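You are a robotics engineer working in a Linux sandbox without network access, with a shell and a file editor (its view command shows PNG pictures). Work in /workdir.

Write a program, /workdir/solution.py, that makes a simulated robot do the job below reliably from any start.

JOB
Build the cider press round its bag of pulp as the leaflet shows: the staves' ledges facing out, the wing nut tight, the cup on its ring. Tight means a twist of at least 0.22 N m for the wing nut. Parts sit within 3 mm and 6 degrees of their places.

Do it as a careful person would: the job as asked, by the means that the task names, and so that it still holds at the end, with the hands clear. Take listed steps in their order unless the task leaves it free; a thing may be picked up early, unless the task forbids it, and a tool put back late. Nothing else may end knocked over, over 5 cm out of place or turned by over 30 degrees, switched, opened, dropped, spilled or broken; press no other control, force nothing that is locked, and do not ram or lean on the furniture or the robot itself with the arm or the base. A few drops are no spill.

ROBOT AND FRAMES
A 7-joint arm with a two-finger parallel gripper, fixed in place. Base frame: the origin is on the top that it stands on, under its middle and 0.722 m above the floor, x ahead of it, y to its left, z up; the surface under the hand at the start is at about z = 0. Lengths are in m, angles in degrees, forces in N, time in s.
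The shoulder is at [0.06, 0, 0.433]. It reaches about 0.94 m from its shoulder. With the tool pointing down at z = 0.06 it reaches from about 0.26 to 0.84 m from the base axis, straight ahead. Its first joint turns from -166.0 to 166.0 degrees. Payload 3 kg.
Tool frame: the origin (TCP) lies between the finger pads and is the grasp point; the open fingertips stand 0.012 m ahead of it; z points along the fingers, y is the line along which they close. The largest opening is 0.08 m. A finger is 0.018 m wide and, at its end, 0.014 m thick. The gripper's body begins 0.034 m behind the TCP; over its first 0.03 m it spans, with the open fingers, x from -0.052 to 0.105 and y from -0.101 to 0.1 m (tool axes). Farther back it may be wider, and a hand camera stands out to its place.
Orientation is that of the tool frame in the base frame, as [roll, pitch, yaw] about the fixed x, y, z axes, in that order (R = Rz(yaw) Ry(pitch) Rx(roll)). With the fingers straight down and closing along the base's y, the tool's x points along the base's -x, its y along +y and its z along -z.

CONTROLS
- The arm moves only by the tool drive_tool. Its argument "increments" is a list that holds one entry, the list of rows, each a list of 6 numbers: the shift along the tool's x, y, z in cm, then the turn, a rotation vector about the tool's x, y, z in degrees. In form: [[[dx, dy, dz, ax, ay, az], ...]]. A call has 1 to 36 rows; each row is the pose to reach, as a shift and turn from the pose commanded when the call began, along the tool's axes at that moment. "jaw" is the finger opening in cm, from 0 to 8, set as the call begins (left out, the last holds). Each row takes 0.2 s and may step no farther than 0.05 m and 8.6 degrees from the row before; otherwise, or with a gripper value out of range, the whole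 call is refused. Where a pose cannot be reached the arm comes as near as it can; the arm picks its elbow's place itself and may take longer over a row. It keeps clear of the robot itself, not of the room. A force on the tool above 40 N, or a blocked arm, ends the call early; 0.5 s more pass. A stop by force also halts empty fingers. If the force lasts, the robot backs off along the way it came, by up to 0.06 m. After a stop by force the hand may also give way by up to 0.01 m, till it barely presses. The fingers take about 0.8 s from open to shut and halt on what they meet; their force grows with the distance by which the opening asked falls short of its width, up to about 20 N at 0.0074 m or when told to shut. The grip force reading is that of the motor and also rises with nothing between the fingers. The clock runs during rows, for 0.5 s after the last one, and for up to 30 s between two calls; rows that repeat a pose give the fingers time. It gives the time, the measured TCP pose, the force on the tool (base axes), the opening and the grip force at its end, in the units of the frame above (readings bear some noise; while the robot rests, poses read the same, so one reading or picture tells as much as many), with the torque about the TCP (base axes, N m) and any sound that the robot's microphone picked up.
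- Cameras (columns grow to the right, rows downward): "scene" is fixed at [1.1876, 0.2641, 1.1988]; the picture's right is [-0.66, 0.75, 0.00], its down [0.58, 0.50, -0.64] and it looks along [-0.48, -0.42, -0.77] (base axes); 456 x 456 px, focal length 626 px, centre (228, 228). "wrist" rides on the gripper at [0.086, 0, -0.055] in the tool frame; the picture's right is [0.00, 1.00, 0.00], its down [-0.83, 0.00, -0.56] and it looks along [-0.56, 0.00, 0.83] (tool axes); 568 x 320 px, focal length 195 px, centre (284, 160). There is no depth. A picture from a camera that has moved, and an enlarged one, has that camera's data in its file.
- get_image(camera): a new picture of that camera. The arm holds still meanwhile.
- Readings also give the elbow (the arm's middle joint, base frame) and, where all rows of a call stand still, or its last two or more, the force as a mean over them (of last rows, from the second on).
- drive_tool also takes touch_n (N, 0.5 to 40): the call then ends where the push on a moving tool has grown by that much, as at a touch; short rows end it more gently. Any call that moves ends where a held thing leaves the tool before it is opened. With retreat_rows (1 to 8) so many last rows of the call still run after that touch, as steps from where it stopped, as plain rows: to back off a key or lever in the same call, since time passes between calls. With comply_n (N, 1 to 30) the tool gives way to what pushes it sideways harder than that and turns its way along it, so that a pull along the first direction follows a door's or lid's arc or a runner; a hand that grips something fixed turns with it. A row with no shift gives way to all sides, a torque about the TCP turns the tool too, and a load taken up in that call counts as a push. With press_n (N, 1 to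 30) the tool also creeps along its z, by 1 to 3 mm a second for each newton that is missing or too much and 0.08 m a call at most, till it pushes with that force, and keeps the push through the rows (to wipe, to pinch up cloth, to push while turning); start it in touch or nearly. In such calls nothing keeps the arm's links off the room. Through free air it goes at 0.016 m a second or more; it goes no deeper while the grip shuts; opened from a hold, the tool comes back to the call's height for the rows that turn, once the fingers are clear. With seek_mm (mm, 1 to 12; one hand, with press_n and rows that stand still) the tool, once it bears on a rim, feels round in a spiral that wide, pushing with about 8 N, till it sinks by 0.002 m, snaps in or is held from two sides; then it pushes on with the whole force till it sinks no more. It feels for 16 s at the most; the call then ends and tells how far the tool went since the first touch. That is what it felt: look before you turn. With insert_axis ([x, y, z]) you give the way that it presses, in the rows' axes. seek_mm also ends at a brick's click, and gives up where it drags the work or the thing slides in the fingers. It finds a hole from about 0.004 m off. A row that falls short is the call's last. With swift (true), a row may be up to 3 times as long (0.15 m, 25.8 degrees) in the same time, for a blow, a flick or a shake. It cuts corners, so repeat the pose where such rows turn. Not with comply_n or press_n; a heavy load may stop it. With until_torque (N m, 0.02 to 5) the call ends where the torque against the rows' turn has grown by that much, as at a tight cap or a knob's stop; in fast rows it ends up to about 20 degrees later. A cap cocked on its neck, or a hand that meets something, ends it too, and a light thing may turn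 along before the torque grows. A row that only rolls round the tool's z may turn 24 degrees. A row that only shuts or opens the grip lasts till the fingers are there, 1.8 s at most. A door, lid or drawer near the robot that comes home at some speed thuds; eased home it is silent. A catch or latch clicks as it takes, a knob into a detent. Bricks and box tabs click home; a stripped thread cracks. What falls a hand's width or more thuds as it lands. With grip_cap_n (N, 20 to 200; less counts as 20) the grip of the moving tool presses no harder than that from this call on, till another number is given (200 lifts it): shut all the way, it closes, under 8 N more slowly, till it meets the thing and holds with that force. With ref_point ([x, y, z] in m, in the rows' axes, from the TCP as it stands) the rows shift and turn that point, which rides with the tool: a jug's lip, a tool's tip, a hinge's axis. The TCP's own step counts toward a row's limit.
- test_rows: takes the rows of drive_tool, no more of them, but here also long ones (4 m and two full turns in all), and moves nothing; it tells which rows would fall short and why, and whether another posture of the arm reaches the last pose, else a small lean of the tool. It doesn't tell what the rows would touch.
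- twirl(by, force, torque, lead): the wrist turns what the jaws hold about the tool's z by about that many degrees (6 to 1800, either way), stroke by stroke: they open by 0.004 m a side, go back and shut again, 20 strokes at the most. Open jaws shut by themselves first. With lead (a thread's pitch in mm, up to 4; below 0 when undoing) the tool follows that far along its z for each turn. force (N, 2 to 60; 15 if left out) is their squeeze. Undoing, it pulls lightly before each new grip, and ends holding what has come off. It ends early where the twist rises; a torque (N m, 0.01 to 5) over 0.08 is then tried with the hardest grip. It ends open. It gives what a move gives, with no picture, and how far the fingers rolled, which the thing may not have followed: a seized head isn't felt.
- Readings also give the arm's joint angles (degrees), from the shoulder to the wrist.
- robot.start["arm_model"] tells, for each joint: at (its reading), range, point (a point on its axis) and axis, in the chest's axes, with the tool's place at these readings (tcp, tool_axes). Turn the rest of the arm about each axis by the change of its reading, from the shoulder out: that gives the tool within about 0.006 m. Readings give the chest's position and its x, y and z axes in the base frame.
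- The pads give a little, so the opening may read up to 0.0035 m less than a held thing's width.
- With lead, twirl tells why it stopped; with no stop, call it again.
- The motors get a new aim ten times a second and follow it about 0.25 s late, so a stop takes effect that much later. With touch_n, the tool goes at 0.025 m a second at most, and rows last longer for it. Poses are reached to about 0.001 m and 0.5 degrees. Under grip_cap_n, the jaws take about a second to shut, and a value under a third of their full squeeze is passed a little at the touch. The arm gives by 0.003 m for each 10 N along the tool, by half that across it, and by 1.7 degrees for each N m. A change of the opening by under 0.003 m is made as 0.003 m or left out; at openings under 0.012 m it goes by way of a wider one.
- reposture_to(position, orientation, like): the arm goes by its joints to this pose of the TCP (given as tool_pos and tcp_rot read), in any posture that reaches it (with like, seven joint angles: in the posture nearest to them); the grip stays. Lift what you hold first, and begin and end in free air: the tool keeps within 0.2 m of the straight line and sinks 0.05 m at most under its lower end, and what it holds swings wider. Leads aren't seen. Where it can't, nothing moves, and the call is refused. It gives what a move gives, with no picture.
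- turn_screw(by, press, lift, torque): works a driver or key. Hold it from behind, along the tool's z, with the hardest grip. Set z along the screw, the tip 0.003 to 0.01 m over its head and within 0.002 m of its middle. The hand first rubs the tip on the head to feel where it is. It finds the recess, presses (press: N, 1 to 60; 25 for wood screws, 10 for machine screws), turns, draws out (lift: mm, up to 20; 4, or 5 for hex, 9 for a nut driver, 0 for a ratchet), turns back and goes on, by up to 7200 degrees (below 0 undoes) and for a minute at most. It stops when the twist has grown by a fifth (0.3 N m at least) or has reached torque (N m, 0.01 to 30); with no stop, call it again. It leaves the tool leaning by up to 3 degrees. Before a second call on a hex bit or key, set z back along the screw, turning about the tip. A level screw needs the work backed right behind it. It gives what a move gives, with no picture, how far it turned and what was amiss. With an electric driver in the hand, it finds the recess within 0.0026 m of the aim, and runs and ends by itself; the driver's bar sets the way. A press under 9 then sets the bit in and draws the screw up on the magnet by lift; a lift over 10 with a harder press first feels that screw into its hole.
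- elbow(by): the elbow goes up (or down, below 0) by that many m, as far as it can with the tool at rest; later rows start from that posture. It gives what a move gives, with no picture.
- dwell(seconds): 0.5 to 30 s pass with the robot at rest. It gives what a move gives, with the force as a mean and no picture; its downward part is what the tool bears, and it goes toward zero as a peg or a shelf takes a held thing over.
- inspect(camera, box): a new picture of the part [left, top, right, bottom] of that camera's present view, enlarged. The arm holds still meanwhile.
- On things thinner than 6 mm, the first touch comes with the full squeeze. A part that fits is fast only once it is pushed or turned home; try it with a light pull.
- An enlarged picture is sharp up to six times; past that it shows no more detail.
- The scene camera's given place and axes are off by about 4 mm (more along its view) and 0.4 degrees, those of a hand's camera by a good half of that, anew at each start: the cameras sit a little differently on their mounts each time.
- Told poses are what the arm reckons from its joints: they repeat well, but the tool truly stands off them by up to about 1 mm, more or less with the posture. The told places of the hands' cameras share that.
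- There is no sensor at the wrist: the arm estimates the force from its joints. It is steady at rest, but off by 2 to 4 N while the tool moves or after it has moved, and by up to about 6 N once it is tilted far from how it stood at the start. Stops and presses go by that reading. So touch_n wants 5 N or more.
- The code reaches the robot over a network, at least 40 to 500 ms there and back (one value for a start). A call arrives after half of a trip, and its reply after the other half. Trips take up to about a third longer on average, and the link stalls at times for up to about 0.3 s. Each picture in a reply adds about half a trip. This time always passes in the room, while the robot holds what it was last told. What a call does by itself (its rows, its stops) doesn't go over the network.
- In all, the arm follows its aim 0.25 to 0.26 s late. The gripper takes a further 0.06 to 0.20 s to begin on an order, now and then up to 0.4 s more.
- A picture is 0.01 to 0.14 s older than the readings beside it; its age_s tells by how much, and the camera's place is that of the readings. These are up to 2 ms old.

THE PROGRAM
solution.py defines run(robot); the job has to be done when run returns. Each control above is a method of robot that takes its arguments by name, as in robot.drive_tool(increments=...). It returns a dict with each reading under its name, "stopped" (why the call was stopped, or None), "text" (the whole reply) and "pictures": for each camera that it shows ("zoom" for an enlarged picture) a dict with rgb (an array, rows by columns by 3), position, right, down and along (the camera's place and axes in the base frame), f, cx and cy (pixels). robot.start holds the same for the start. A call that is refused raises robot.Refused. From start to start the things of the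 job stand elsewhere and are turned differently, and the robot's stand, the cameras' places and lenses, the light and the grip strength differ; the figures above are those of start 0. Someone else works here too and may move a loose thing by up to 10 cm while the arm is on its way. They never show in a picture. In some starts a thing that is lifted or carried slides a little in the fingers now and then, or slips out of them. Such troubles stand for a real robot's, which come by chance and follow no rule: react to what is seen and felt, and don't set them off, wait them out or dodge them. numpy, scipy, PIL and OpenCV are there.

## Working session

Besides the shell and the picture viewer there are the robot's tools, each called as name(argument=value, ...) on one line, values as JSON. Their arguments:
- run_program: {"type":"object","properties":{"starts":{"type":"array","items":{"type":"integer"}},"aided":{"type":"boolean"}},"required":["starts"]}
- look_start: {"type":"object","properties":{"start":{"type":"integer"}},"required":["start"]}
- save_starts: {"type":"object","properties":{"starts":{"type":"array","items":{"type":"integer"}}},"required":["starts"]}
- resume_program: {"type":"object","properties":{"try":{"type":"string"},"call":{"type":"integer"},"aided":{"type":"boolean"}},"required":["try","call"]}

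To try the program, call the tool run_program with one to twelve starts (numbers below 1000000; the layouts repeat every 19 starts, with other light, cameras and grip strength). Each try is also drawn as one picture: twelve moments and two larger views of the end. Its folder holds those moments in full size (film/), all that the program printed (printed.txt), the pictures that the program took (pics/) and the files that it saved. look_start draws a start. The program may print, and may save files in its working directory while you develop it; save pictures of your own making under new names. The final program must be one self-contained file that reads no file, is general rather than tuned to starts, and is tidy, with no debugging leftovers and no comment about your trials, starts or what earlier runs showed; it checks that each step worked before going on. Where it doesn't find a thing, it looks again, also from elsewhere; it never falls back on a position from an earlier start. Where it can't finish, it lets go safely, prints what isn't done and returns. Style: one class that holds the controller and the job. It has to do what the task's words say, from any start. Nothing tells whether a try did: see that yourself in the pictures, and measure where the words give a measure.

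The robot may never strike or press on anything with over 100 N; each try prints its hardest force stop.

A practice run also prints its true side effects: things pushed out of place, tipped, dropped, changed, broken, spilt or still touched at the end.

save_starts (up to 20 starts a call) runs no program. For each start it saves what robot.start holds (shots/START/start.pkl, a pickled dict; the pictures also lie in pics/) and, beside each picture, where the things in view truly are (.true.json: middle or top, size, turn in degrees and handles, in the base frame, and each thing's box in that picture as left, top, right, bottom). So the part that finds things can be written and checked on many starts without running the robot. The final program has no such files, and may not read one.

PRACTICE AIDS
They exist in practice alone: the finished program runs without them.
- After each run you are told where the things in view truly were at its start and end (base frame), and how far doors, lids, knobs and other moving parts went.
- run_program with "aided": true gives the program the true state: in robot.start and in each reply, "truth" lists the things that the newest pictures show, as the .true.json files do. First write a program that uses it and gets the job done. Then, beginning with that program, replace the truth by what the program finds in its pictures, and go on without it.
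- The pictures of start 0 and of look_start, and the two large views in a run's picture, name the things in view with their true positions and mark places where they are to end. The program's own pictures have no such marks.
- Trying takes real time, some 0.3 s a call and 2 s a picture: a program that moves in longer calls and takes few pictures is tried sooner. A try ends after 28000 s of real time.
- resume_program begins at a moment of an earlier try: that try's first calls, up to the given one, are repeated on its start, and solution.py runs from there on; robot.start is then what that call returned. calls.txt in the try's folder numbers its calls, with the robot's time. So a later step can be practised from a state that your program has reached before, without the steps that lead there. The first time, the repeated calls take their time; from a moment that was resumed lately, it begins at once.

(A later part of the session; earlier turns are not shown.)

```bash
cd /workdir; sed -n 60,80p dev/devlib.py | cut -c1-250; cat dev/t_lost.py; cat dev/t_cases.py; cat dev/t_fallen.py | head -40; ls -d runs/*drop* runs/02[0-2]* | tr '\n' ' '
```

```text
NAMES={'press stand':'stand','packing block':'block','iron disc':'disc','enamel cup':'cup'}
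def matsurvey(G,s):
    V,W,tr=survey(G,s); T,mount=pickle.load(open('/workdir/data/mats.pk','rb'))[s]
    for v in V+W: v.pose=v.told@mount
    T=G['pose'](T[:3,3]*[1,1,0])@G['turn'](G['Z'],G['bearing'](T[:3,0]))
    for t in tr: t['name']=NAMES.get(t['name'],t['name'])
    return V,W,tr,G['make_thing']('mat',T)
ALL=('p1_geom','dbg','p2_arm','p3_vision','p4_shapes','p4b_grips','p5_find','p6_control','p7_plan','p8_job')
from droplib import *
find_lost.__globals__['log']=lambda *a:None
sel=[a for a in sys.argv[1:] if '=' not in a]
odd='35/04 33/13 37/03 32/03 38/03 31/13 32/10 35/11 37/02 37/01 34/02 34/01 32/01 31/12 35/05 34/05 32/05 36/06 31/06 35/06 35/07 37/10 33/07 33/10 34/06 34/07 32/07 36/08 38/08 38/07 34/03 36/03 31/03'.split()
if sel[0]=='odd': sel=odd[int(sel[1])::2]
ok=0
for a in sel:
    d,V,K,t=getdrop('runs/020_start%s/drop%s.pk'%tuple(a.split('/'))); rng=np.random.default_rng(0); t0=time.time()
    cells=lattice(pose(carry(d['last'],SHAPES[d['name']].centre)*(X+Y)),.18,.18,CELL)
    F=find_lost(d['name'],[d['last']],V,cells,.245,K,K[1],rng)
    err=[1000*np.linalg.norm(middle_of(f)-t['centre']) if t else -1 for f in F]
    oth=[any(NAMES.get(u['name'],u['name'])==d['name'] and np.linalg.norm(middle_of(f)-u['centre'])<.012 for u in d['truth']) and e>20 for f,e in zip(F,err)]
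    good=[f for f,e in zip(F,err) if e<12]; ok+=bool(good)
    if good: pickle.dump(good[0].pose,open('/tmp/lost_%s.pk'%a.replace('/','_'),'wb'))
    print(a,'%-6s %.0fs'%(d['name'][:6],time.time()-t0),t and t['tilt'],' | '.join('%.2f e%.0f%s up%.0f'%(f.support,e,'*'*int(o),angle(f.pose[:3,2],Z)) for f,e,o in zip(F,err,oth)),'' if good else 'MISS')
print(ok,len(sel))
import sys; sys.path.insert(0,'/workdir/dev')
from t_why2 import *
def case(s,idx,near):
    st=pickle.load(open(f'shots/{s}/start.pkl','rb')); c=CiderPress(Record(start=st))
    F=[make_thing(*x) for x in pickle.load(open('data/found%d.pk'%s,'rb'))]
    c.things+=F; c.mat=F[-1]; c.stand=F[0]; loose=F[1:-1]; name=LEAFLET[idx].name
    th=min((t for t in loose if t.name==name),key=lambda t:np.linalg.norm(t.pose[:2,3]-near)); loose=[t for t in loose if t is not th]
    for k,seat in enumerate(LEAFLET[:idx]):
        t=next(t for t in loose if t.name==seat.name); t.pose=c.stand.pose@seat.pose; loose=[x for x in loose if x is not t]
    return c,th
CASES=[(9,12,(.38,-.23)),(9,11,(.21,-.01)),(10,12,(.43,.27)),(11,12,(.64,.04)),(12,12,(.17,.18)),(15,12,(.44,.2)),(13,12,(.16,.28)),(13,10,(.22,.17)),(1,12,(.33,.1)),(3,12,(.38,-.15)),(4,12,(.37,-.2)),(4,11,(.47,-.1)),(5,12,(.13,-.42)),(6,12,(0,0))]
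if __name__=='__main__':
  for a in CASES:
    c,th=case(*a); cl=c.clutter(th); own=make_clutter([th]); print(a,th.name,th.pose[:3,3])
    for d,roll in [(0,0),(15,0),(30,0),(45,0),(60,0),(0,10),(0,20),(15,10),(30,10),(30,20),(45,10)]:
        best=[]
        for g in grips_for(th.name):
            if g.width>.03: continue
            r=np.radians(d); gp=(g.width+.018*np.sin(r))/np.cos(r); al=np.sqrt(.018**2+gp**2-g.width**2)/2
            off=g.contact[0] if th.name=='block' else g.contact[1]
            if d and abs(off)+al>(.045 if th.name=='block' else .037): continue
            P=pose(g.contact); ax=np.cross(g.pose[:3,1],Z)
            for sd,sr in {(d,roll),(-d,roll),(d,-roll),(-d,-roll)}:
                at=th.pose@P@turn(Z,sd)@turn(ax,sr)@inverse(P); tool=at@g.pose; op=min(.08,gp+.007+roll*.0002)
                if roll: tool=shift(z=.003*roll/10)@tool
                room=c.hand_room(tool,op,cl,70)
                if room>.002 and clearance(hand_shape(round(op/MM),60),tool,own)>.0005 and c.reach(cl,tool@shift(z=-.06),tool) is not None:
                    sw=min(clearance(th.shape,th.pose@P@turn(Z,sd*u)@inverse(P),cl) for u in(.5,1))
                    best.append((min(room,sw+.004),room,sw,tilt(tool),off))
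        if best: b=max(best); print('   yaw',d,'roll',roll,'n',len(best),'room %.1f sweep %.1f tilt %.0f off %.0f'%(b[1]*1e3,b[2]*1e3,b[3],b[4]*1e3))
from droplib import *
from scipy.ndimage import gaussian_filter
import os
P=dict(N=200000,pw=4,mask=1,K=14,lv=50,blur=1.0,th=5,pieces=48,mc=5,leaf=1,sig=0.15,R=.2,bon=4)
for a in sys.argv[1:]:
    if '=' in a: k,v=a.split('='); P[k]=eval(v)
def without_known(view,known):
    """A copy of the view in which the edges of known things are painted over."""
    mask=np.zeros(view.size[::-1],np.uint8); eye=view.pose[:3,3]
    for t in known:
        s=t.shape
        if not len(s.mid): continue
        mid=carry(t.pose,s.mid); keep=showing(s,carry(inverse(t.pose),eye)); keep[keep]=in_sight(view,mid[keep],known)
        ends=project(view,carry(t.pose,np.stack([s.mid-s.half,s.mid+s.half],1)[keep]))
        cv2.polylines(mask,np.rint(ends).astype(np.int32),False,1,P['th'])
    if P['leaf']:
        for t in known[:2]:
            pts=carry(t.pose,t.shape.skin[t.shape.skin[:,2]>.03]); loc=(pts-eye)@view.pose[:3,2]
            for (x,y),r in zip(project(view,pts[loc>.05]),view.f*.006/loc[loc>.05]):
                if -50<x<620 and -50<y<370: cv2.circle(mask,(int(x),int(y)),int(r)+1,1,-1)
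    return mask
def edge_field2(views, cells, height):
    rows, columns = cells.shape[:2]
    plane = np.c_[cells[0, 1] - cells[0, 0], cells[1, 0] - cells[0, 0], cells[0, 0] + height * Z]
    total, count = np.zeros((rows, columns, 3), np.float32), np.ones((rows, columns, 1), np.float32)
    for view in views:
        lens = np.array([[view.f, 0, view.centre[0]], [0, view.f, view.centre[1]], [0, 0, 1]])
        warp = lens @ view.pose[:3, :3].T @ (plane - np.outer(view.pose[:3, 3], Z))
        flat, seen, fresh = (cv2.warpPerspective(image, warp, (columns, rows), flags=cv2.INTER_LINEAR | cv2.WARP_INVERSE_MAP)
                      for image in (cv2.GaussianBlur(view.image, None, 0.7), np.ones(view.size[::-1], np.uint8),view.fresh))
        seen = cv2.erode(seen, np.ones((5, 5)))
        x, y, w, h = cv2.boundingRect(seen)
        if w:
            part = np.s_[y:y + h, x:x + w]
            level = 8 * (cv2.blur(flat[part], (7, 7)) + 20)
            gx, gy = (cv2.Sobel(flat[part], -1, *order) / level for order in ((1, 0), (0, 1)))
            a, b = (cv2.transform(g, np.ones((1, 3))) for g in (gy * gy - gx * gx, -2 * gx * gy))
            size = np.sqrt(cv2.magnitude(a, b)) + 1e-6
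            under = np.float32((view.pose[:3, 3] - cells[0, 0]) @ plane[:, :2] / CELL ** 2)
            u, v = np.arange(x, x + w, dtype="f") - under[0], np.arange(y, y + h, dtype="f")[:, None] - under[1]
runs/020_start31 runs/020_start32 runs/020_start33 runs/020_start34 runs/020_start35 runs/020_start36 runs/020_start37 runs/020_start38 runs/021_start39 runs/021_start40 runs/021_start41 runs/021_start42 runs/021_start43 runs/021_start44 runs/021_start45 runs/021_start46 runs/021_start47 runs/021_start48 runs/022_start49 runs/022_start50 runs/022_start51 runs/022_start52 ls: cannot access 'runs/*drop*': No such file or directory
```

```bash
cd /workdir; export OMP_NUM_THREADS=1 OPENBLAS_NUM_THREADS=1; (cd dev; timeout 560 python3 t_lost.py odd 0 > /tmp/base0.txt 2>&1 ) ; head -3 /tmp/base0.txt; cat dev/droplib.py
```

```text
Traceback (most recent call last):
  File "/workdir/dev/t_lost.py", line 8, in <module>
    d,V,K,t=getdrop('runs/020_start%s/drop%s.pk'%tuple(a.split('/'))); rng=np.random.default_rng(0); t0=time.time()
import sys; sys.path.insert(0,'/workdir/dev')
from devlib import *
G=load(*ALL); globals().update(G)
NAMES={'press stand':'stand','packing block':'block','iron disc':'disc','enamel cup':'cup'}
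def getdrop(f):
    d=pickle.load(open(f,'rb')); V=[]
    for v in d['views']:
        v=Record(**v); v.image=cv2.imdecode(v.png,1).astype(np.float32); v.blockers=[Record(shape=finger_shape(round(v.width/MM)),pose=v.tool)]; V.append(v)
    K=[make_thing(*t) for t in d['known']]
    T=[t for t in d['truth'] if NAMES.get(t['name'],t['name'])==d['name']]
    T=[t for t in T if not any(k.name==d['name'] and np.linalg.norm(middle_of(k)-t['centre'])<0.008 for k in K)]
    T.sort(key=lambda t:np.linalg.norm((np.array(t['centre'])-d['last'][:3,3])[:2]))
    return d,V,K,(T[0] if T else None)
if __name__=='__main__':
    for f in sorted(glob.glob('runs/020*/drop*.pk'),key=lambda f:pickle.load(open(f,'rb'))['name']):
        d,V,K,t=getdrop(f); last=carry(d['last'],SHAPES[d['name']].centre)
        s='%s/%s %-6s h%3.0f'%(f[14:16],f[-5:-3],d['name'][:6],1000*last[2])
        if t: s+=' d%3.0f z%3.0f tilt %s'%(1000*np.linalg.norm((t['centre']-last)[:2]),1000*t['centre'][2],t.get('tilt'))
        for p,sup in d['found']: s+=' | %.2f up %.0f'%(sup,angle(p[:3,2],Z))+(' err %.0f'%(1000*np.linalg.norm(carry(p,SHAPES[d['name']].centre)-t['centre'])) if t else '')
        print(s)
```

```bash
cd /workdir; export OMP_NUM_THREADS=1 OPENBLAS_NUM_THREADS=1; (timeout 560 python3 dev/t_lost.py odd 0 > /tmp/base0.txt 2>&1 & sleep 2; timeout 560 python3 dev/t_lost.py odd 1 > /tmp/base1.txt 2>&1; wait); cat /tmp/base0.txt /tmp/base1.txt | cut -c1-110
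```

```text
35/04 block  10s 0 0.84 e1 up1 | 0.45 e153 up35 | 0.42 e220 up0 
37/03 cup    10s 87 0.52 e2 up90 
38/03 cup    11s 87 0.57 e2 up90 | 0.45 e196 up84 | 0.40 e154 up100 
32/10 disc   8s 25 0.44 e267 up32 MISS
37/02 half p 12s 180 0.91 e114* up180 | 0.83 e1 up180 | 0.43 e72 up133 
34/02 half p 13s 124 0.76 e1 up124 | 0.40 e72 up129 | 0.35 e165 up140 
32/01 half p 13s 139 0.78 e0 up140 | 0.46 e79 up90 | 0.37 e38 up60 
35/05 hoop   18s 0 0.34 e44 up19 | 0.32 e105 up81 | 0.32 e123 up82 MISS
32/05 hoop   15s 8 0.70 e2 up10 
31/06 hoop   19s 0 0.51 e9 up11 | 0.47 e11 up6 
35/07 stave  12s 109 0.83 e1 up108 | 0.52 e50 up88 | 0.44 e183 up85 
33/07 stave  13s 108 0.78 e3 up107 | 0.37 e203 up89 | 0.30 e110 up83 
34/06 stave  13s 90 0.46 e260 up87 | 0.45 e264 up91 | 0.39 e277 up79 MISS
32/07 stave  12s 146 0.46 e43 up90 | 0.42 e63 up0 | 0.40 e131 up85 MISS
38/08 stave  13s 90 0.81 e224* up89 | 0.80 e2 up90 | 0.41 e245 up88 
34/03 wing n 16s None 0.76 e-1 up90 | 0.39 e-1 up92 
31/03 wing n 11s 90 0.59 e277 up80 | 0.56 e243 up81 | 0.56 e5 up0 
13 17
33/13 block  9s 0 0.84 e2 up1 | 0.71 e99* up0 | 0.54 e136 up3 
32/03 cup    11s 0 0.73 e2 up1 
31/13 cup    11s 39 0.81 e2 up42 | 0.40 e137 up90 | 0.34 e124 up103 
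35/11 half p 12s 126 0.57 e358 up130 | 0.50 e300 up151 | 0.46 e314 up16 MISS
37/01 half p 14s 180 0.92 e1 up180 | 0.34 e79 up137 | 0.32 e118 up80 
34/01 half p 12s 126 0.83 e2 up127 | 0.41 e29 up59 | 0.37 e226 up158 
31/12 half p 12s 54 0.61 e115 up163 | 0.42 e15 up89 | 0.41 e55 up136 MISS
34/05 hoop   16s 0 0.73 e1 up1 
36/06 hoop   19s 42 0.70 e2 up42 | 0.38 e14 up39 | 0.32 e32 up53 
35/06 stave  13s 109 0.81 e1 up108 | 0.46 e183 up89 | 0.44 e41 up90 
37/10 stave  11s 90 0.79 e2 up89 
33/10 stave  0s 108 0.81 e80* up90 MISS
34/07 stave  12s 112 0.85 e0 up112 | 0.46 e64 up97 | 0.44 e108 up91 
36/08 stave  12s 112 0.85 e1 up111 | 0.37 e108 up163 | 0.37 e223 up90 
38/07 stave  12s 90 0.88 e2 up89 | 0.38 e190 up97 | 0.37 e67 up90 
36/03 wing n 16s None 0.79 e-1 up89 | 0.40 e-1 up79 
13 16
```

```bash
cd /workdir; export OMP_NUM_THREADS=1 OPENBLAS_NUM_THREADS=1
python3 - <<'E'
import sys; sys.path.insert(0,'/workdir/dev'); from ed import *
sub('p3_vision','blockers=[],\n','blockers=[], mask=None,\n')
sub('p3_vision','''    """How well (0 to 1) the pictures bear out all of the thing's visible edges, and their count."""''','''    """How well (0 to 1) the pictures, within their masks, bear out all of the thing's visible edges, and their count."""''')
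sub('p3_vision','''            hits[e.index] += e.weight * (clear''','''            weight = e.weight * (1 if view.mask is None else sample(view, e.mid[None], view.mask)[0] > 0.95)
            hits[e.index] += weight * (clear''')
sub('p3_vision','''            seen[e.index] += e.weight
''','''            seen[e.index] += weight
''')
sub('p5_find','''def edge_field(views, cells, height, masks=None):''','''def edge_field(views, cells, height, masked=False):''')
sub('p5_find','''    With masks, only the pixels that they keep are heeded, and it takes four pictures to agree fully.''','''    If masked, only the pixels that the pictures' masks keep are heeded, and it takes four pictures to agree fully.''')
sub('p5_find','''    for k, view in enumerate(views):
        lens''','''    for view in views:
        lens''')
sub('p5_find','masks[k] if masks else whole','view.mask if masked else whole')
sub('p5_find','5 if masks else 1','5 if masked else 1')
sub('p5_find','''    shape, masks = SHAPES[name], [unexplained(view, known) for view in views]
    volume = np.stack([edge_field(views, cells, z, masks)''','''    shape = SHAPES[name]
    volume = np.stack([edge_field(views, cells, z, True)''')
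sub('p5_find','''    planes, found = edge_planes(views, cells, mat), []
''','''    planes, found = edge_planes(views, cells, mat), []
    for view in views:
        view.mask = unexplained(view, known)
''')
sub('p5_find','''    clutter, fits = make_clutter(known), [examine(make_thing(name, at), views, known, mat, rng) for at in guesses]
    fits = [t for t in fits if not any(overlap(t, other) for other in known if other.name == name)]
    fits += find_parts({name: 1}, views, cells, known, mat, rng)
''','''    clutter, fits = make_clutter(known), find_parts({name: 1}, views, cells, known, mat, rng)
    fits += [t for t in (examine(make_thing(name, at), views, known, mat, rng) for at in guesses)
             if not any(overlap(t, other) for other in known if other.name == name)]
''')
sub('p5_find','''    return chosen



def unexplained''','''    return chosen


def unexplained''')
import re
for f,a,b in (('dev/droplib.py','v=Record(**v);','v=Record(**v); v.mask=None;'),('dev/t_views.py',"v=Record(**d['view']);","v=Record(**d['view']); v.mask=None;"),('dev/devlib.py','blockers=[])','blockers=[],mask=None)'),('dev/dbg.py',"not in('image','blockers')","not in('image','blockers','mask')")):
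    s=open(f).read(); assert a in s,f; open(f,'w').write(s.replace(a,b))
E
cat > dev/t_ph.py <<'E'
import sys; sys.path.insert(0,'/workdir/dev')
from t_views import *
run='runs/023_start55'
for ns in ((158,159,160,161),(162,163,164,165),(166,167,168)):
    V=[getview(run,n)[0] for n in ns]; _,T,O,_=getview(run,ns[0])
    for t in T:
        for v in V: v.mask=None
        a=edge_support(t,V,O)
        for v in V: v.mask=unexplained(v,O)
        print(ns[0],show(t.pose),np.round(a,2),np.round(edge_support(t,V,O),2))
E
python3 dev/t_ph.py
(timeout 500 python3 dev/t_lost.py odd 0 > /tmp/new0.txt 2>&1 & sleep 2; timeout 500 python3 dev/t_lost.py odd 1 > /tmp/new1.txt 2>&1; wait); cat /tmp/new0.txt /tmp/new1.txt | cut -c1-110
```

```text
158 [154.4 -16.1  71.7][166.2  75.9 -14. ] [  0.53 121.66] [ 0.31 65.38]
158 [168.2 106.7  21.8][  -1.1  -13.5 -179.7] [  0.51 136.83] [ 0.36 77.03]
158 [ 185.6 -121.3   31.9][  0.2  47.4 -90.1] [  0.31 214.65] [  0.28 174.7 ]
162 [168.2 106.7  21.8][  -1.1  -13.5 -179.7] [ 0.18 37.42] [ 0.18 36.14]
166 [144.4 120.1   0. ][   0.     0.  -179.9] [ 0.62 43.33] [0.17 9.43]
35/04 block  9s 0 0.83 e1 up2 | 0.39 e184 up13 
37/03 cup    11s 87 0.50 e2 up90 
38/03 cup    11s 87 0.65 e2 up83 | 0.36 e59 up69 
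32/10 disc   8s 25 0.44 e267 up32 MISS
37/02 half p 12s 180 0.91 e114* up180 | 0.82 e1 up180 | 0.31 e73 up137 
34/02 half p 13s 124 0.76 e1 up124 | 0.34 e57 up76 | 0.34 e145 up66 
32/01 half p 12s 139 0.78 e0 up140 
35/05 hoop   16s 0  MISS
32/05 hoop   15s 8 0.69 e2 up10 
31/06 hoop   15s 0  MISS
35/07 stave  11s 109 0.81 e1 up108 
33/07 stave  12s 108 0.79 e3 up107 
34/06 stave  11s 90 0.39 e260 up87 | 0.35 e280 up160 MISS
32/07 stave  11s 146 0.45 e42 up90 MISS
38/08 stave  12s 90 0.79 e224* up89 | 0.77 e2 up90 | 0.51 e240 up89 
34/03 wing n 16s None 0.73 e-1 up90 | 0.36 e-1 up90 | 0.34 e-1 up107 
31/03 wing n 11s 90 0.63 e231 up88 | 0.56 e5 up0 | 0.55 e229 up70 
12 17
33/13 block  10s 0 0.83 e2 up1 | 0.71 e99* up0 | 0.44 e18 up9 
32/03 cup    11s 0 0.70 e2 up1 
31/13 cup    12s 39 0.79 e2 up42 | 0.37 e154 up99 | 0.36 e137 up90 
35/11 half p 12s 126 0.51 e358 up130 | 0.33 e317 up88 MISS
37/01 half p 13s 180 0.92 e1 up180 | 0.37 e138 up92 
34/01 half p 13s 126 0.83 e2 up127 | 0.41 e29 up59 
31/12 half p 12s 54 0.35 e100 up146 MISS
34/05 hoop   16s 0 0.36 e5 up7 
36/06 hoop   17s 42 0.67 e2 up42 
35/06 stave  12s 109 0.80 e1 up108 | 0.36 e45 up77 
37/10 stave  11s 90 0.81 e2 up89 | 0.39 e189 up90 
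33/10 stave  1s 108 0.81 e80* up90 MISS
34/07 stave  12s 112 0.85 e0 up112 | 0.48 e72 up91 | 0.42 e40 up89 
36/08 stave  11s 112 0.86 e1 up111 
38/07 stave  12s 90 0.88 e2 up89 | 0.37 e70 up90 
36/03 wing n 14s None 0.79 e-1 up89 
13 16
```

```bash
cd /workdir; export OMP_NUM_THREADS=1 OPENBLAS_NUM_THREADS=1
cat > /tmp/h.py <<'E'
import sys; sys.path.insert(0,'/workdir/dev')
from droplib import *
d,V,K,t=getdrop('runs/020_start34/drop05.pk'); rng=np.random.default_rng(0)
print(t['centre'],show(d['last']),[k.name for k in K])
cells=lattice(pose(carry(d['last'],SHAPES[d['name']].centre)*(X+Y)),.18,.18,CELL)
st=next(k for k in K if k.name=='stand')
for at in (d['last'],st.pose@LEAFLET[8].pose):
  for m in (0,1):
    for v in V: v.mask=unexplained(v,K) if m else None
    f=examine(make_thing('hoop',at),V,K,K[1],np.random.default_rng(0)); print(m,show(f.pose),f.support,f.evidence)
for v in V: v.mask=None
F=find_lost(d['name'],[d['last']],V,cells,.245,K,K[1],rng)
print([(show(f.pose),f.support,f.evidence) for f in F])
ims=[]
for v in V[:4]:
    im=overlay(G,v,F[:1],K,1.0); im[v.mask<.95]//=2; ims.append(im)
grid(ims,2,'pics/views.png')
E
python3 /tmp/h.py
```

```text
[0.294, 0.37, 0.101] [294.7 370.8 255.7][ -2.   -1.7 -89.1] ['pedestal', 'mat', 'stand', 'cup', 'disc', 'block', 'stave', 'stave', 'stave', 'stave', 'stave', 'stave', 'stave', 'stave']
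0 [289.9 373.6 255.5][ -2.2  -1.7 -84.9] 0.12463416653736237 425.36071588301667
1 [289.9 373.6 255.5][ -2.2  -1.7 -84.9] 0.07291983387265714 279.8916225508967
0 [309.9 373.6 156.4][ -0.    0.4 -89.7] 0.19082705695661847 686.5696268429605
1 [309.9 373.6 156.4][ -0.    0.4 -89.7] 0.09754042591029735 369.3102678538087
hoop [] [[0.07, False]]
[('[296.  370.5  98.1][-3.  -6.7 15.1]', 0.36381965229871266, 120.54635805821755)]
```

View /workdir/pics/views.png

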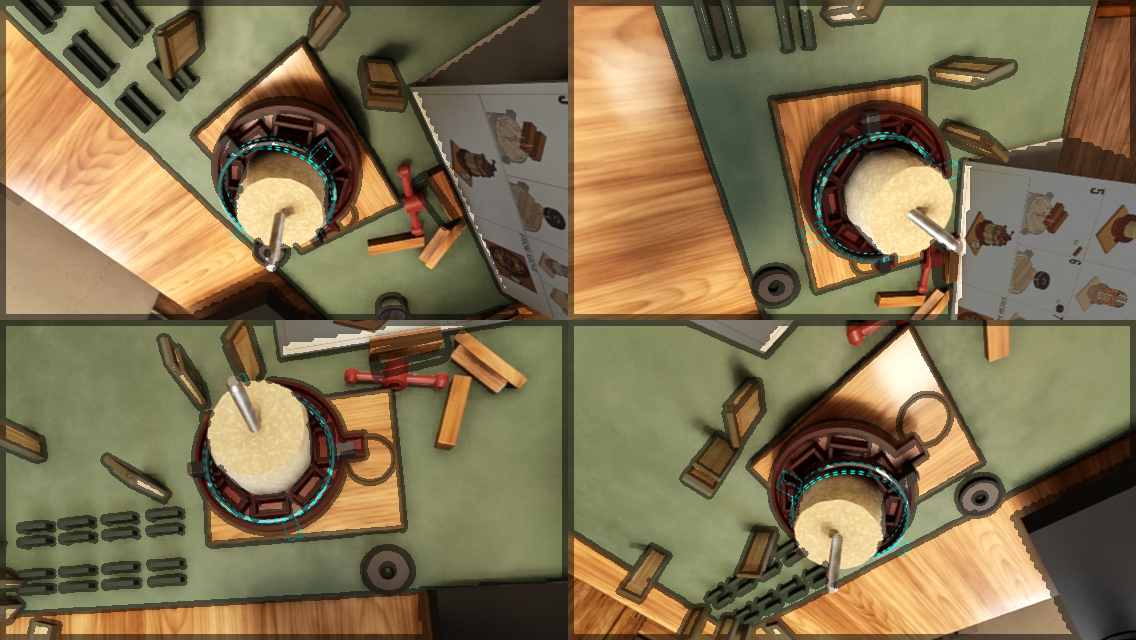

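```bash
cd /workdir; export OMP_NUM_THREADS=1 OPENBLAS_NUM_THREADS=1
cat > /tmp/h.py <<'E'
import sys; sys.path.insert(0,'/workdir/dev')
from t_views import *
run='runs/027_start61'; ns=sorted(int(f[-6:-3]) for f in glob.glob(run+'/v*.pk'))[-4:]
V=[getview(run,n)[0] for n in ns]; _,T,O,tag=getview(run,ns[0]); print(tag)
for t in T[:10]:
    K=[o for o in T+O if o is not t]
    for v in V: v.mask=None
    a=edge_support(t,V,K)
    for v in V: v.mask=unexplained(v,K)
    print(t.name,np.round(a,2),np.round(edge_support(t,V,K),2))
E
python3 /tmp/h.py
sed -i "s#pickle.dump(\[(f.name,f.pose)#'-w' in os.environ.get('W','') and pickle.dump([(f.name,f.pose)#" dev/t_find.py
seq 0 18 | timeout 550 xargs -P2 -n1 python3 dev/t_find.py > /tmp/find.txt 2>&1; grep -E "^==|Error" /tmp/find.txt | cut -c1-200; python3 - <<'E'
import re
lo=[];hi=[]
for l in open('/tmp/find.txt'):
    m=re.match(r'([a-z ]+) (\[.*?\]) (\[.*\])',l)
    if m:
        lo.append((min(eval(m[2]) or [0]),m[1])); hi+=[(a,m[1]) for a,b in eval(m[3]) if not b]
print(sorted(lo)[:8]); print(sorted(hi)[-8:])
E
```

```text
final
hoop [  0.65 363.12] [  0.65 173.57]
half plate [ 0.75 84.76] [ 0.72 50.65]
half plate [ 0.71 96.22] [ 0.72 60.2 ]
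wing nut [  0.64 221.08] [  0.62 133.62]
cup [  0.83 151.86] [  0.83 114.95]
disc [ 0.72 90.05] [ 0.67 53.24]
block [ 0.8  88.75] [ 0.8  45.71]
block [ 0.72 97.85] [ 0.69 54.4 ]
stave [ 0.73 83.9 ] [ 0.62 28.34]
stave [ 0.76 76.15] [ 0.56 21.63]
== 1 8.3 s 17 max err 2.2 []
== 0 10.0 s 17 max err 2.5 []
== 2 8.1 s 17 max err 1.9 []
== 4 9.0 s 17 max err 2.9 []
== 3 17.7 s 17 max err 2.8 []
== 6 8.0 s 17 max err 5.0 []
== 5 9.1 s 17 max err 1.9 []
== 8 7.9 s 17 max err 1.2 []
== 7 8.7 s 17 max err 1.7 []
== 10 8.5 s 17 max err 1.7 []
== 9 9.8 s 17 max err 2.1 []
== 11 8.5 s 17 max err 2.8 []
== 12 8.4 s 17 max err 2.2 []
== 13 7.6 s 17 max err 1.8 [('block', [0.161, 0.279, 0.019], 0, 0.2967731393133222)]
== 14 8.3 s 17 max err 1.6 []
== 15 7.7 s 17 max err 1.3 []
== 16 8.0 s 17 max err 1.7 []
== 17 11.5 s 17 max err 0.8 []
== 18 10.3 s 17 max err 2.2 []
[(0.54, 'block'), (0.57, 'stand'), (0.6, 'stave'), (0.61, 'stave'), (0.63, 'half plate'), (0.63, 'stave'), (0.64, 'stave'), (0.64, 'stave')]
[(0.39, 'stave'), (0.39, 'stave'), (0.4, 'block'), (0.42, 'stave'), (0.43, 'block'), (0.44, 'stave'), (0.46, 'stave'), (0.61, 'block')]
```

```bash
cd /workdir; export OMP_NUM_THREADS=1 OPENBLAS_NUM_THREADS=1
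cat > /tmp/h.py <<'E'
import sys; sys.path.insert(0,'/workdir/dev')
from devlib import *
G=load(*ALL); globals().update(G)
s=13
V,W,tr,mat=matsurvey(G,s); rng=np.random.default_rng(0)
cells=lattice(mat.pose@shift(0,.12),.66,.38,CELL); K=[mat,make_thing('pedestal',np.eye(4))]
F=find_parts({k:v[0] for k,v in PARTS.items()},V,cells,K,mat,rng)
B=[f for f in F if f.name=='block']; print([(show(f.pose),f.support,f.evidence) for f in B])
old=[make_thing(*x) for x in pickle.load(open('data/found13.pk','rb')) if x[0]=='block']
O=[f for f in F if f.name!='block']+K
print([(show(f.pose),edge_support(f,V,O)) for f in old]); M=[v.mask for v in V]
for v in V: v.mask=None
print([(show(f.pose),edge_support(f,V,O)) for f in old+B])
t=min(old,key=lambda t:np.linalg.norm(t.pose[:2,3]-(.161,.279))); w=min(B,key=lambda t:t.support)
ims=[]
for x in (t,w):
  for v,m in sorted(zip(V,M),key=lambda a:np.linalg.norm(project(a[0],middle_of(x))-a[0].centre))[:3]:
    im=overlay(G,v,[t,w],O,2.0); im[cv2.resize(m,None,fx=2,fy=2)<.95]//=2; c=np.clip((project(v,middle_of(x))*2).astype(int),(180,130),(956,510)); ims.append(im[c[1]-130:c[1]+130,c[0]-180:c[0]+180])
grid(ims,3,'pics/views.png')
E
python3 /tmp/h.py | cut -c1-300 | grep -v -E "^(stand|hoop|half|wing|cup|disc|stave)"
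```

```text
block [0.9, 0.54] [[0.68, True]]
[('[397.7 -72.6   9. ][  0.    0.  149.3]', 0.8997808587599884, 245.02259508225566), ('[455.5 242.3   9. ][ 0.   0.  89.6]', 0.5434707193678705, 143.3914598412053)]
[('[397.6 -72.5   8.4][  0.2  -0.2 149.3]', (0.9119337785701366, 168.74228257283838)), ('[161.1 279.1   7.7][-0.2 -0.1 92.3]', (0.8656684699630504, 135.79571756749024))]
[('[397.6 -72.5   8.4][  0.2  -0.2 149.3]', (0.9123826439032396, 169.74228257283838)), ('[161.1 279.1   7.7][-0.2 -0.1 92.3]', (0.8043236580699918, 192.38162760130712)), ('[397.7 -72.6   9. ][  0.    0.  149.3]', (0.896941145134696, 247.0483711593859)), ('[455.5 242.3   9. ][ 0.   0.  89.6]', (0.474
```

View /workdir/pics/views.png

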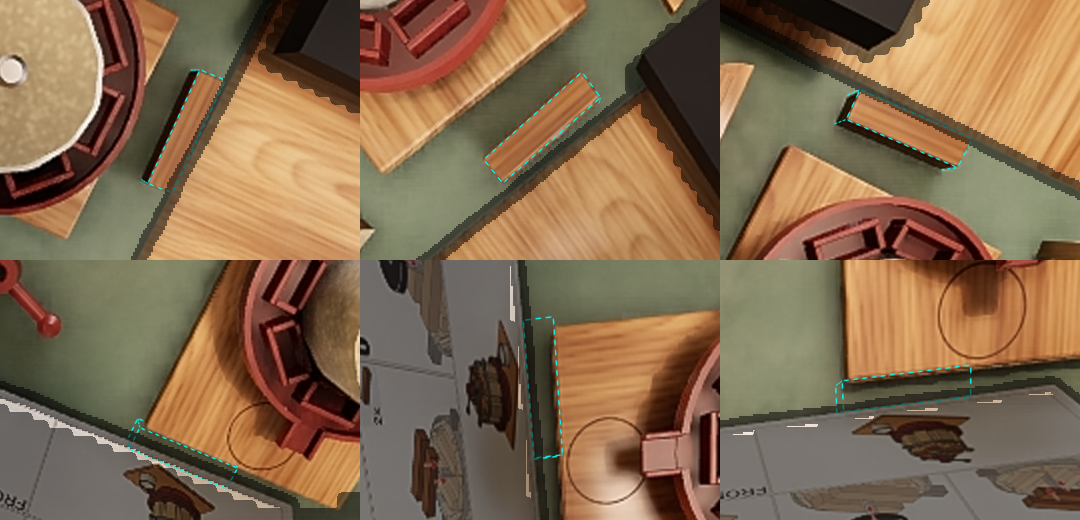

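```bash
cd /workdir; export OMP_NUM_THREADS=1 OPENBLAS_NUM_THREADS=1
python3 - <<'E'
import sys; sys.path.insert(0,'/workdir/dev'); from ed import *
sub('p5_find','''    for view in views:
        view.mask = unexplained(view, known)
    for name, count in wanted.items():
        taken, fits = [*known, *found], []
        for score, at in propose(name, PARTS[name][1], planes, cells, 30):
            thing = make_thing(name, shift(z=ground(mat, carry(at, SHAPES[name].centre))) @ at)
            enough = len(best_apart(fits, count, SURE)) == count
            if len(fits) > 2 * count + 5 or (enough and score < fits[-1].score - 0.03):
                break
            if not any(overlap(thing, t) for t in taken):
                fits.append(examine(thing, views, taken, mat, rng))
                fits[-1].score = fits[-2].score if enough else score
        chosen = best_apart([t for t in fits if not any(overlap(t, other) for other in taken)], count, LIKELY)
''','''    for name, count in wanted.items():
        taken, fits = [*known, *found], []
        for view in views:
            view.mask = unexplained(view, taken)
        for score, at in propose(name, PARTS[name][1], planes, cells, 30):
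            thing = make_thing(name, shift(z=ground(mat, carry(at, SHAPES[name].centre))) @ at)
            enough = len(best_apart(fits, count, SURE)) == count
            if len(fits) > 2 * count + 10 or (enough and score < fits[-1].score - 0.03):
                break
            if not any(overlap(thing, t) for t in taken):
                fit = examine(thing, views, taken, mat, rng)
                fit.score = fits[-1].score if enough else score
                fits += [fit] * (not any(overlap(fit, t) for t in taken))
        chosen = best_apart(fits, count, LIKELY)
''')
E
cat > tools/find_all.sh <<'E'
#!/bin/bash
cd /workdir; export OMP_NUM_THREADS=1 OPENBLAS_NUM_THREADS=1
seq 0 18 | timeout 550 xargs -P2 -n1 python3 dev/t_find.py > /tmp/find.txt 2>&1; grep -E "^==|Error" /tmp/find.txt | cut -c1-200 | tr '\n' ';'; python3 - <<'F'
import re
lo=[];hi=[]
for l in open('/tmp/find.txt'):
    m=re.match(r'([a-z ]+) (\[.*?\]) (\[.*\])',l)
    if m:
        lo.append((min(eval(m[2]) or [0]),m[1])); hi+=[(a,m[1]) for a,b in eval(m[3]) if not b]
print(); print(sorted(lo)[:8]); print(sorted(hi)[-8:])
F
E
chmod +x tools/find_all.sh; tools/find_all.sh
```

```text
== 1 12.1 s 17 max err 2.2 [];== 0 13.7 s 17 max err 2.5 [];== 2 11.1 s 17 max err 1.9 [];== 4 12.2 s 17 max err 2.9 [];== 3 24.3 s 17 max err 2.8 [];== 6 10.7 s 17 max err 5.0 [];== 5 12.3 s 17 max err 1.9 [];== 8 11.0 s 17 max err 1.2 [];== 7 11.6 s 17 max err 1.7 [];== 10 12.5 s 17 max err 1.7 [];== 9 14.4 s 17 max err 2.1 [];== 11 13.9 s 17 max err 2.8 [];== 12 12.8 s 17 max err 2.2 [];== 13 11.8 s 17 max err 1.8 [];== 14 12.3 s 17 max err 1.6 [];== 15 11.5 s 17 max err 1.3 [];== 16 11.3 s 17 max err 1.7 [];== 18 14.3 s 17 max err 2.2 [];== 17 15.3 s 17 max err 0.8 [];
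[(0.57, 'stand'), (0.6, 'stave'), (0.61, 'stave'), (0.62, 'stave'), (0.63, 'half plate'), (0.64, 'stave'), (0.64, 'stave'), (0.68, 'stave')]
[(0.37, 'stave'), (0.39, 'stave'), (0.42, 'stave'), (0.43, 'stave'), (0.44, 'stave'), (0.48, 'half plate'), (0.49, 'block'), (0.61, 'block')]
```

```bash
cd /workdir; export OMP_NUM_THREADS=1 OPENBLAS_NUM_THREADS=1
python3 - <<'E'
import sys; sys.path.insert(0,'/workdir/dev'); from ed import *
sub('p8_job','''        thing.seat = None
        for views, cells, height, guesses in self.sightings''','''        thing.seat, best = None, []
        for views, cells, height, guesses in self.sightings''')
sub('p8_job','''            for fit in best_apart(fits, 1, SURE - 0.07):
                self.put(thing, fit.pose)
                thing.lost, self.footing = False, thing.pose if thing is self.stand else self.footing
                self.tell_ends(thing)
                self.note_seat(thing)
                return
        raise Impasse(f"a {thing.name} is not to be found")
''','''            best = best_apart(best + fits, 1, (LIKELY + SURE) / 2)
            if best_apart(best, 1, SURE):
                break
        if not best:
            raise Impasse(f"a {thing.name} is not to be found")
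        self.put(thing, best[0].pose)
        thing.lost, self.footing = False, thing.pose if thing is self.stand else self.footing
        self.tell_ends(thing)
        self.note_seat(thing)
''')
E
grep -v "\[view" runs/023_start62/log.txt | grep -E "==|STOP|Setback|Stopped|search|close look|## state|TRACE|gripped|held" | tail -24 | cut -c1-200; ls runs/023_start62/state*; cat dev/p2_arm.py | head -70
```

```text
== 529 stave seat [ 554.7 -110.1    0. ][   0.    0. -170.] grip [11.5  0.  72. ][180.  10.   0.] [-21.  37.   8. 137.  11.  -3. -36.] [ -46.   31.    5.  120.   -3.   39. -174.] 1.0 cpu 40
  gripped 0.0315 0.0318 43.2 [-1.6  0.5  0.1]
  held stave change [ 0.14 -0.15 -0.09  1.   -5.23 -1.08] support [0.82, 0.82] 29.88 0.0315
  held stave change [-0.05  0.29  0.06  1.36  1.23 -0.74] support [0.78, 0.8] 29.89 0.0315
  held stave change [ 0.04  0.05 -0.03 -0.29 -1.47  3.67] support [0.83, 0.83] 29.88 0.0315
  held stave change [-0.01 -0.02  0.01 -0.44  0.25 -5.  ] support [0.83, 0.84] 29.88 0.0315
  held stave change [ 0.01  0.02 -0.01 -0.14 -0.31  4.83] support [0.83, 0.83] 29.88 0.0315
## state 6 time 574.0 cpu 41
== 574 stave stage [ 397.  -165.9    9. ][   0.    0. -108.] grip [ 1.5  0.  90. ][-180.  -10. -180.] [-46.  25.  19. 154.  26.   5.  54.] [ -6.  38.   3. 118.  -4.  33.   0.] 1.0 cpu 43
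  gripped 0.032 0.0318 43.0 [-2.1 -0.4 -0.1]
  held stave change [ 0.04  0.12 -0.02  2.71 -4.71  1.11] support [0.7, 0.7] 34.6 0.032
  held stave change [-0.01 -0.04 -0.03 -7.39  1.58 -8.86] support [0.84, 0.82] 34.58 0.032
  search stave 4 [['[595.6 -29.9   0. ][0.  0.  0.1]', 0.82]]
== 622 stave seat [595.6 -29.9   0. ][0.  0.  0.1] grip [ 7.  0. 90.][180.   0.   0.] [  -6.   37.    2.  125.   -5.   18. -180.] [-30.  20.  -2. 140.   2.  20. 102.] 1.0 cpu 45
  gripped 0.032 0.0318 42.8 [-2.8  0.  -0.1]
  held stave change [-0.1   0.1  -0.02  2.12  5.84 -4.13] support [0.79, 0.82] 43.85 0.032
  held stave change [-0.03 -0.3   0.09 -5.9  -4.14  1.14] support [0.7, 0.71] 44.68 0.032
  held stave change [-0.03  0.01 -0.03  0.45  3.96  5.5 ] support [0.77, 0.79] 44.73 0.032
  held stave change [ 0.02 -0.02 -0.01 -1.24 -0.44 -0.4 ] support [0.78, 0.8] 45.61 0.032
  held stave change [-0.    0.01 -0.   -0.21  0.16  0.24] support [0.77, 0.79] 45.61 0.032
  held stave change [-0.    0.   -0.03 -0.93  0.6  -0.05] support [0.79, 0.83] 44.74 0.032
## state 7 time 680.3 cpu 47
Stopped: there is no way to bring a stave to its place.
## state 8 time 680.3 cpu 66
runs/023_start62/state01.pk
runs/023_start62/state02.pk
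runs/023_start62/state03.pk
runs/023_start62/state04.pk
runs/023_start62/state05.pk
runs/023_start62/state06.pk
runs/023_start62/state07.pk
runs/023_start62/state08.pk


# ---------------------------------------------------------------- the arm's kinematics

SHOULDER = np.array([0.06, 0.0, 0.433])
UPPER_ARM, FOREARM, ELBOW_OFFSET = 0.316, 0.384, 0.0825
LINKS = [pose(SHOULDER), turn(X, -90), turn(X, 90) @ shift(z=UPPER_ARM),
         turn(X, 90) @ shift(ELBOW_OFFSET), turn(X, -90) @ shift(-ELBOW_OFFSET, 0, FOREARM),
         turn(X, 90), turn(X, 90) @ shift(0.088)]
FLANGE = shift(z=0.207)
READING_SIGN = np.array([1, 1, 1, -1, 1, -1, 1])
READING_ZERO = np.array([0, 0, 0, 0, 0, 180, 180])

# Balls that cover the arm: link, centre in the link's frame (mm), radius (mm).
ARM_BALLS = [(0, 0, 70, 0, 60), (0, 0, -70, 0, 60), (2, 0, 0, -190, 60), (2, 0, 0, -110, 60), (2, 82, 60, 0, 62),
             (3, 0, 0, 60, 62), (3, -82, 80, 0, 62), (4, 0, 0, -220, 60), (4, 0, 50, -160, 55),
             (4, 0, 80, -100, 42), (4, 0, 82, -45, 45), (4, 0, 78, 0, 54), (5, 0, 0, -5, 54), (5, 45, 10, 0, 50),
             *[(6, 0, 0, z, 48) for z in (-42, -10, 22, 54, 86)]]
BALL_LINK = np.array([ball[0] for ball in ARM_BALLS])
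BALL_PLACE = np.array([[*ball[1:4], 1000] for ball in ARM_BALLS]) * MM
BALL_SIZE = np.array([ball[4] for ball in ARM_BALLS]) * MM


def spin(radians):
    t = np.zeros(np.shape(radians) + (4, 4))
    t[..., 0, 0] = t[..., 1, 1] = np.cos(radians)
    t[..., 1, 0] = np.sin(radians)
    t[..., 0, 1] = -t[..., 1, 0]
    t[..., 2, 2] = t[..., 3, 3] = 1
    return t


def link_poses(joints):
    """Poses of the seven links and of the tool for joint readings (..., 7)."""
    q = np.radians(np.asarray(joints) * READING_SIGN + READING_ZERO)
    t, frames = np.eye(4), []
    for k, link in enumerate(LINKS):
        t = t @ link @ spin(q[..., k])
        frames.append(t)
    return np.stack([*frames, t @ FLANGE], -3)


def arm_balls(frames):
    return np.einsum("...kij,kj->...ki", frames[..., BALL_LINK, :3, :], BALL_PLACE)


def solve_arm(tool, rolls):
    """Joint readings (roll, 4 branches, 7) that put the tool there; NaN where none do."""
    q7 = np.radians(rolls + READING_ZERO[6])
    wrist = tool @ inverse(FLANGE) @ spin(-q7) @ inverse(LINKS[6])
    u = np.einsum("nji,nj->ni", wrist[:, :3, :3], SHOULDER - wrist[:, :3, 3])
    upper, fore = complex(-ELBOW_OFFSET, -UPPER_ARM), complex(-ELBOW_OFFSET, FOREARM)
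    with np.errstate(invalid="ignore"):
        bend = np.arccos((abs(upper) ** 2 + abs(fore) ** 2 - np.sum(u * u, 1)) / (2 * abs(upper) * abs(fore)))
        q4 = np.angle(upper) - np.angle(fore) + bend
        v = upper * np.exp(-1j * q4) - fore
        lean = np.arcsin(u[:, 2] / v.real)
    answers = []
    for q5 in (lean, np.pi - lean):
        q6 = np.arctan2(v.imag, v.real * np.cos(q5)) - np.arctan2(u[:, 1], u[:, 0])
        below = LINKS[3] @ spin(q4) @ LINKS[4] @ spin(q5) @ LINKS[5] @ spin(q6)
        r = wrist[:, :3, :3] @ below[:, :3, :3].transpose(0, 2, 1)
        for side in (1, -1):
            answers.append(np.c_[np.arctan2(side * r[:, 1, 2], side * r[:, 0, 2]),
                                 side * np.arccos(np.clip(r[:, 2, 2], -1, 1)),
                                 np.arctan2(side * r[:, 2, 1], -side * r[:, 2, 0]), q4, q5, q6, q7])
    joints = (np.degrees(np.stack(answers, 1)) - READING_ZERO) * READING_SIGN
    joints[..., :6] = (joints[..., :6] + 180) % 360 - 180
    return joints
```

```bash
cd /workdir; export OMP_NUM_THREADS=1 OPENBLAS_NUM_THREADS=1
grep -v "\[view" runs/023_start62/log.txt | grep -n -E "^==|STOP|Setback|Stopped|search|close look|TRACE" | head -22 | cut -c1-200; python3 dev/t_state.py 023_start62 8 7; python3 - <<'E'
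import sys; sys.path.insert(0,'/workdir/dev')
from t_state import *
job=getjob('023_start62',8); th=job.candidates('stave',None)[0]
print(corners_of(th).min(0),corners_of(th).max(0),np.linalg.norm((corners_of(th)-SHOULDER)[:,:2],axis=1).min(),np.linalg.norm((corners_of(th)-SHOULDER)[:,:2],axis=1).max())
for tilt in (0,20,30,40,50,60,70):
    o=[]
    for roll in (0,90,180):
      r=[r for r in np.arange(.7,1.05,.005) if len(job.postures(shift(.06+r,0,.018)@turn(Y,-tilt)@turn(X,180)@turn(Z,roll)))]
      o.append(max(r or [0]))
    print(tilt,np.round(o,3))
E
```

```text
21:== 84 stave seat [ 839.7 -225.7    9. ][  0.    0.  165.7] grip [ 7.  0. 90.][180.  10.   0.] [-19.  72.   4.  55.  -5.  43.   0.] [-122.   35.   59.  148.  -71.   22.    0.] 1.0 cpu 20
46:== 132 stave seat [ 740.4 -163.9    9. ][   0.     0.  -163.9] grip [ 1.5  0.  90. ][180.  10.   0.] [-17.  52.   4.  95.   5.  25. -36.] [ -52.   24.    5.  129.    8.   34. -144.] 1.0 cpu 22
66:== 175 stave seat [ 549.6 -268.8    9. ][ 0.  0. 19.] grip [ 1.5  0.  90. ][180.  20.   0.] [ -57.   48.   33.  107.  -49.   57. -192.] [ -56.   31.   23.  118.  -29.   53. -192.] 1.0 cpu 24
87:== 211 stave seat [ 532.2 -132.1   14.7][131.8 -84.1  94.1] grip [ 9.5  0.  50. ][180.  50.   0.] [ 15.  57. -16. 102. -22.  55. -24.] [ 56.  69. -47. 147.  61.  -1.  54.] 1.0 cpu 26
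168:== 327 stave seat [ 486.5 -118.4    6.5][-103.2  -90.     0. ] grip [11.5  0.  72. ][180.  50.   0.] [ 31.  50. -25. 126. -36.  29. -30.] [ -97.   36.   34.  130.   39.   47. -144.] 1.0 cpu 29
173:Setback: a part was not where it had been.
176:  search stave 4 [['[ 584.  -113.3    6.5][-88.7 -90.    0. ]', 0.85]]
179:== 359 stave seat [ 583.9 -112.9    6.5][-88.7 -90.    0. ] grip [11.5  0.  72. ][180.  50.   0.] [ 28.  54. -24. 116. -46.  29. -36.] [ -97.   36.   34.  130.   39.   47. -144.] 1.0 cpu 31
190:Setback: the stave slid in the fingers.
222:== 422 stave stage [ 861.4 -276.4    9. ][ 0.   0.  96.3] grip [ -2.4  -8.  101. ][180.  30.  90.] [-23.  79.   7.  47.  16.  29. -42.] [  -5.   44.    3.  103.   -4.   63. -180.] 1.0 cpu 34
228:  STOP 439.8 stopped in row 4: the held thing left the tool; the commanded pose is now the measured one 0.0 [-1.9 -1.  -1.9]
229:Setback: the stave slipped out of the fingers.
232:  search stave 3 [['[ 882.4 -273.7   15.9][90.   0.  88.6]', 0.82]]
235:== 457 stave stage [ 841.  -313.7    9. ][  0.    0.  -43.4] grip [-2.  0. 90.][-180.   20. -180.] [-20.  79.  -2.  44. -10.  38.  30.] [ -12.   37.    6.  120.    7.   41. -162.] 1.0 cpu 38
250:== 495 stave seat [556.8 -30.    0. ][  0.    0.  150.3] grip [10.  0. 72.][180.  10.   0.] [  6.  37.  -9. 138. -13.  -3.  42.] [ -46.   31.    5.  120.   -3.   39. -174.] 1.0 cpu 39
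260:  STOP 517.6 the held thing left the tool; the commanded pose is now the measured one 0.0 [-1.3  0.1  0.2]
261:Setback: the stave slipped out of the fingers.
266:  search stave 4 [['[ 554.7 -110.1    0. ][   0.    0. -170.]', 0.81]]
267:== 529 stave seat [ 554.7 -110.1    0. ][   0.    0. -170.] grip [11.5  0.  72. ][180.  10.   0.] [-21.  37.   8. 137.  11.  -3. -36.] [ -46.   31.    5.  120.   -3.   39. -174.] 1.0 cpu 40
293:== 574 stave stage [ 397.  -165.9    9. ][   0.    0. -108.] grip [ 1.5  0.  90. ][-180.  -10. -180.] [-46.  25.  19. 154.  26.   5.  54.] [ -6.  38.   3. 118.  -4.  33.   0.] 1.0 cpu 43
310:  search stave 4 [['[595.6 -29.9   0. ][0.  0.  0.1]', 0.82]]
311:== 622 stave seat [595.6 -29.9   0. ][0.  0.  0.1] grip [ 7.  0. 90.][180.   0.   0.] [  -6.   37.    2.  125.   -5.   18. -180.] [-30.  20.  -2. 140.   2.  20. 102.] 1.0 cpu 45
stave [ 881.8 -273.6   15.9][90.  -0.  88.9] ik,hand,served: {(False, False, False): 82, (False, True, False): 120}
   hand 20.0 tilt 0 w 13 [ 0.  0. 70.] 0 False
   hand 20.0 tilt 0 w 13 [ 0.  0. 70.] 0 False
   hand 20.0 tilt 10 w 13 [ 0. 10. 70.] 0 False
   hand 20.0 tilt 10 w 13 [ 0. 10. 70.] 0 False
stave [ 881.8 -273.6   15.9][90.  -0.  88.9] ik,hand,served: {(False, False, False): 71, (False, True, False): 131}
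   hand 20.0 tilt 0 w 13 [ 0.  0. 70.] 0 False
   hand 20.0 tilt 0 w 13 [ 0.  0. 70.] 0 False
   hand 20.0 tilt 10 w 13 [ 0. 10. 70.] 0 False
   hand 20.0 tilt 10 w 13 [ 0. 10. 70.] 0 False
[ 0.88 -0.28  0.  ] [ 0.99 -0.27  0.03] 0.8642714125092005 0.9683262657630446
0 [0.77 0.77 0.77]
20 [0.82 0.82 0.82]
30 [0.83 0.83 0.83]
40 [0.84 0.84 0.84]
50 [0.83 0.83 0.83]
60 [0.81 0.81 0.81]
70 [0 0 0]
```

```bash
cd /workdir; export OMP_NUM_THREADS=1 OPENBLAS_NUM_THREADS=1; python3 dev/build.py; python3 -c "import ast;ast.parse(open('solution.py').read())"; python3 -m pyflakes solution.py 2>/dev/null | head
```

```text
2230 lines
```

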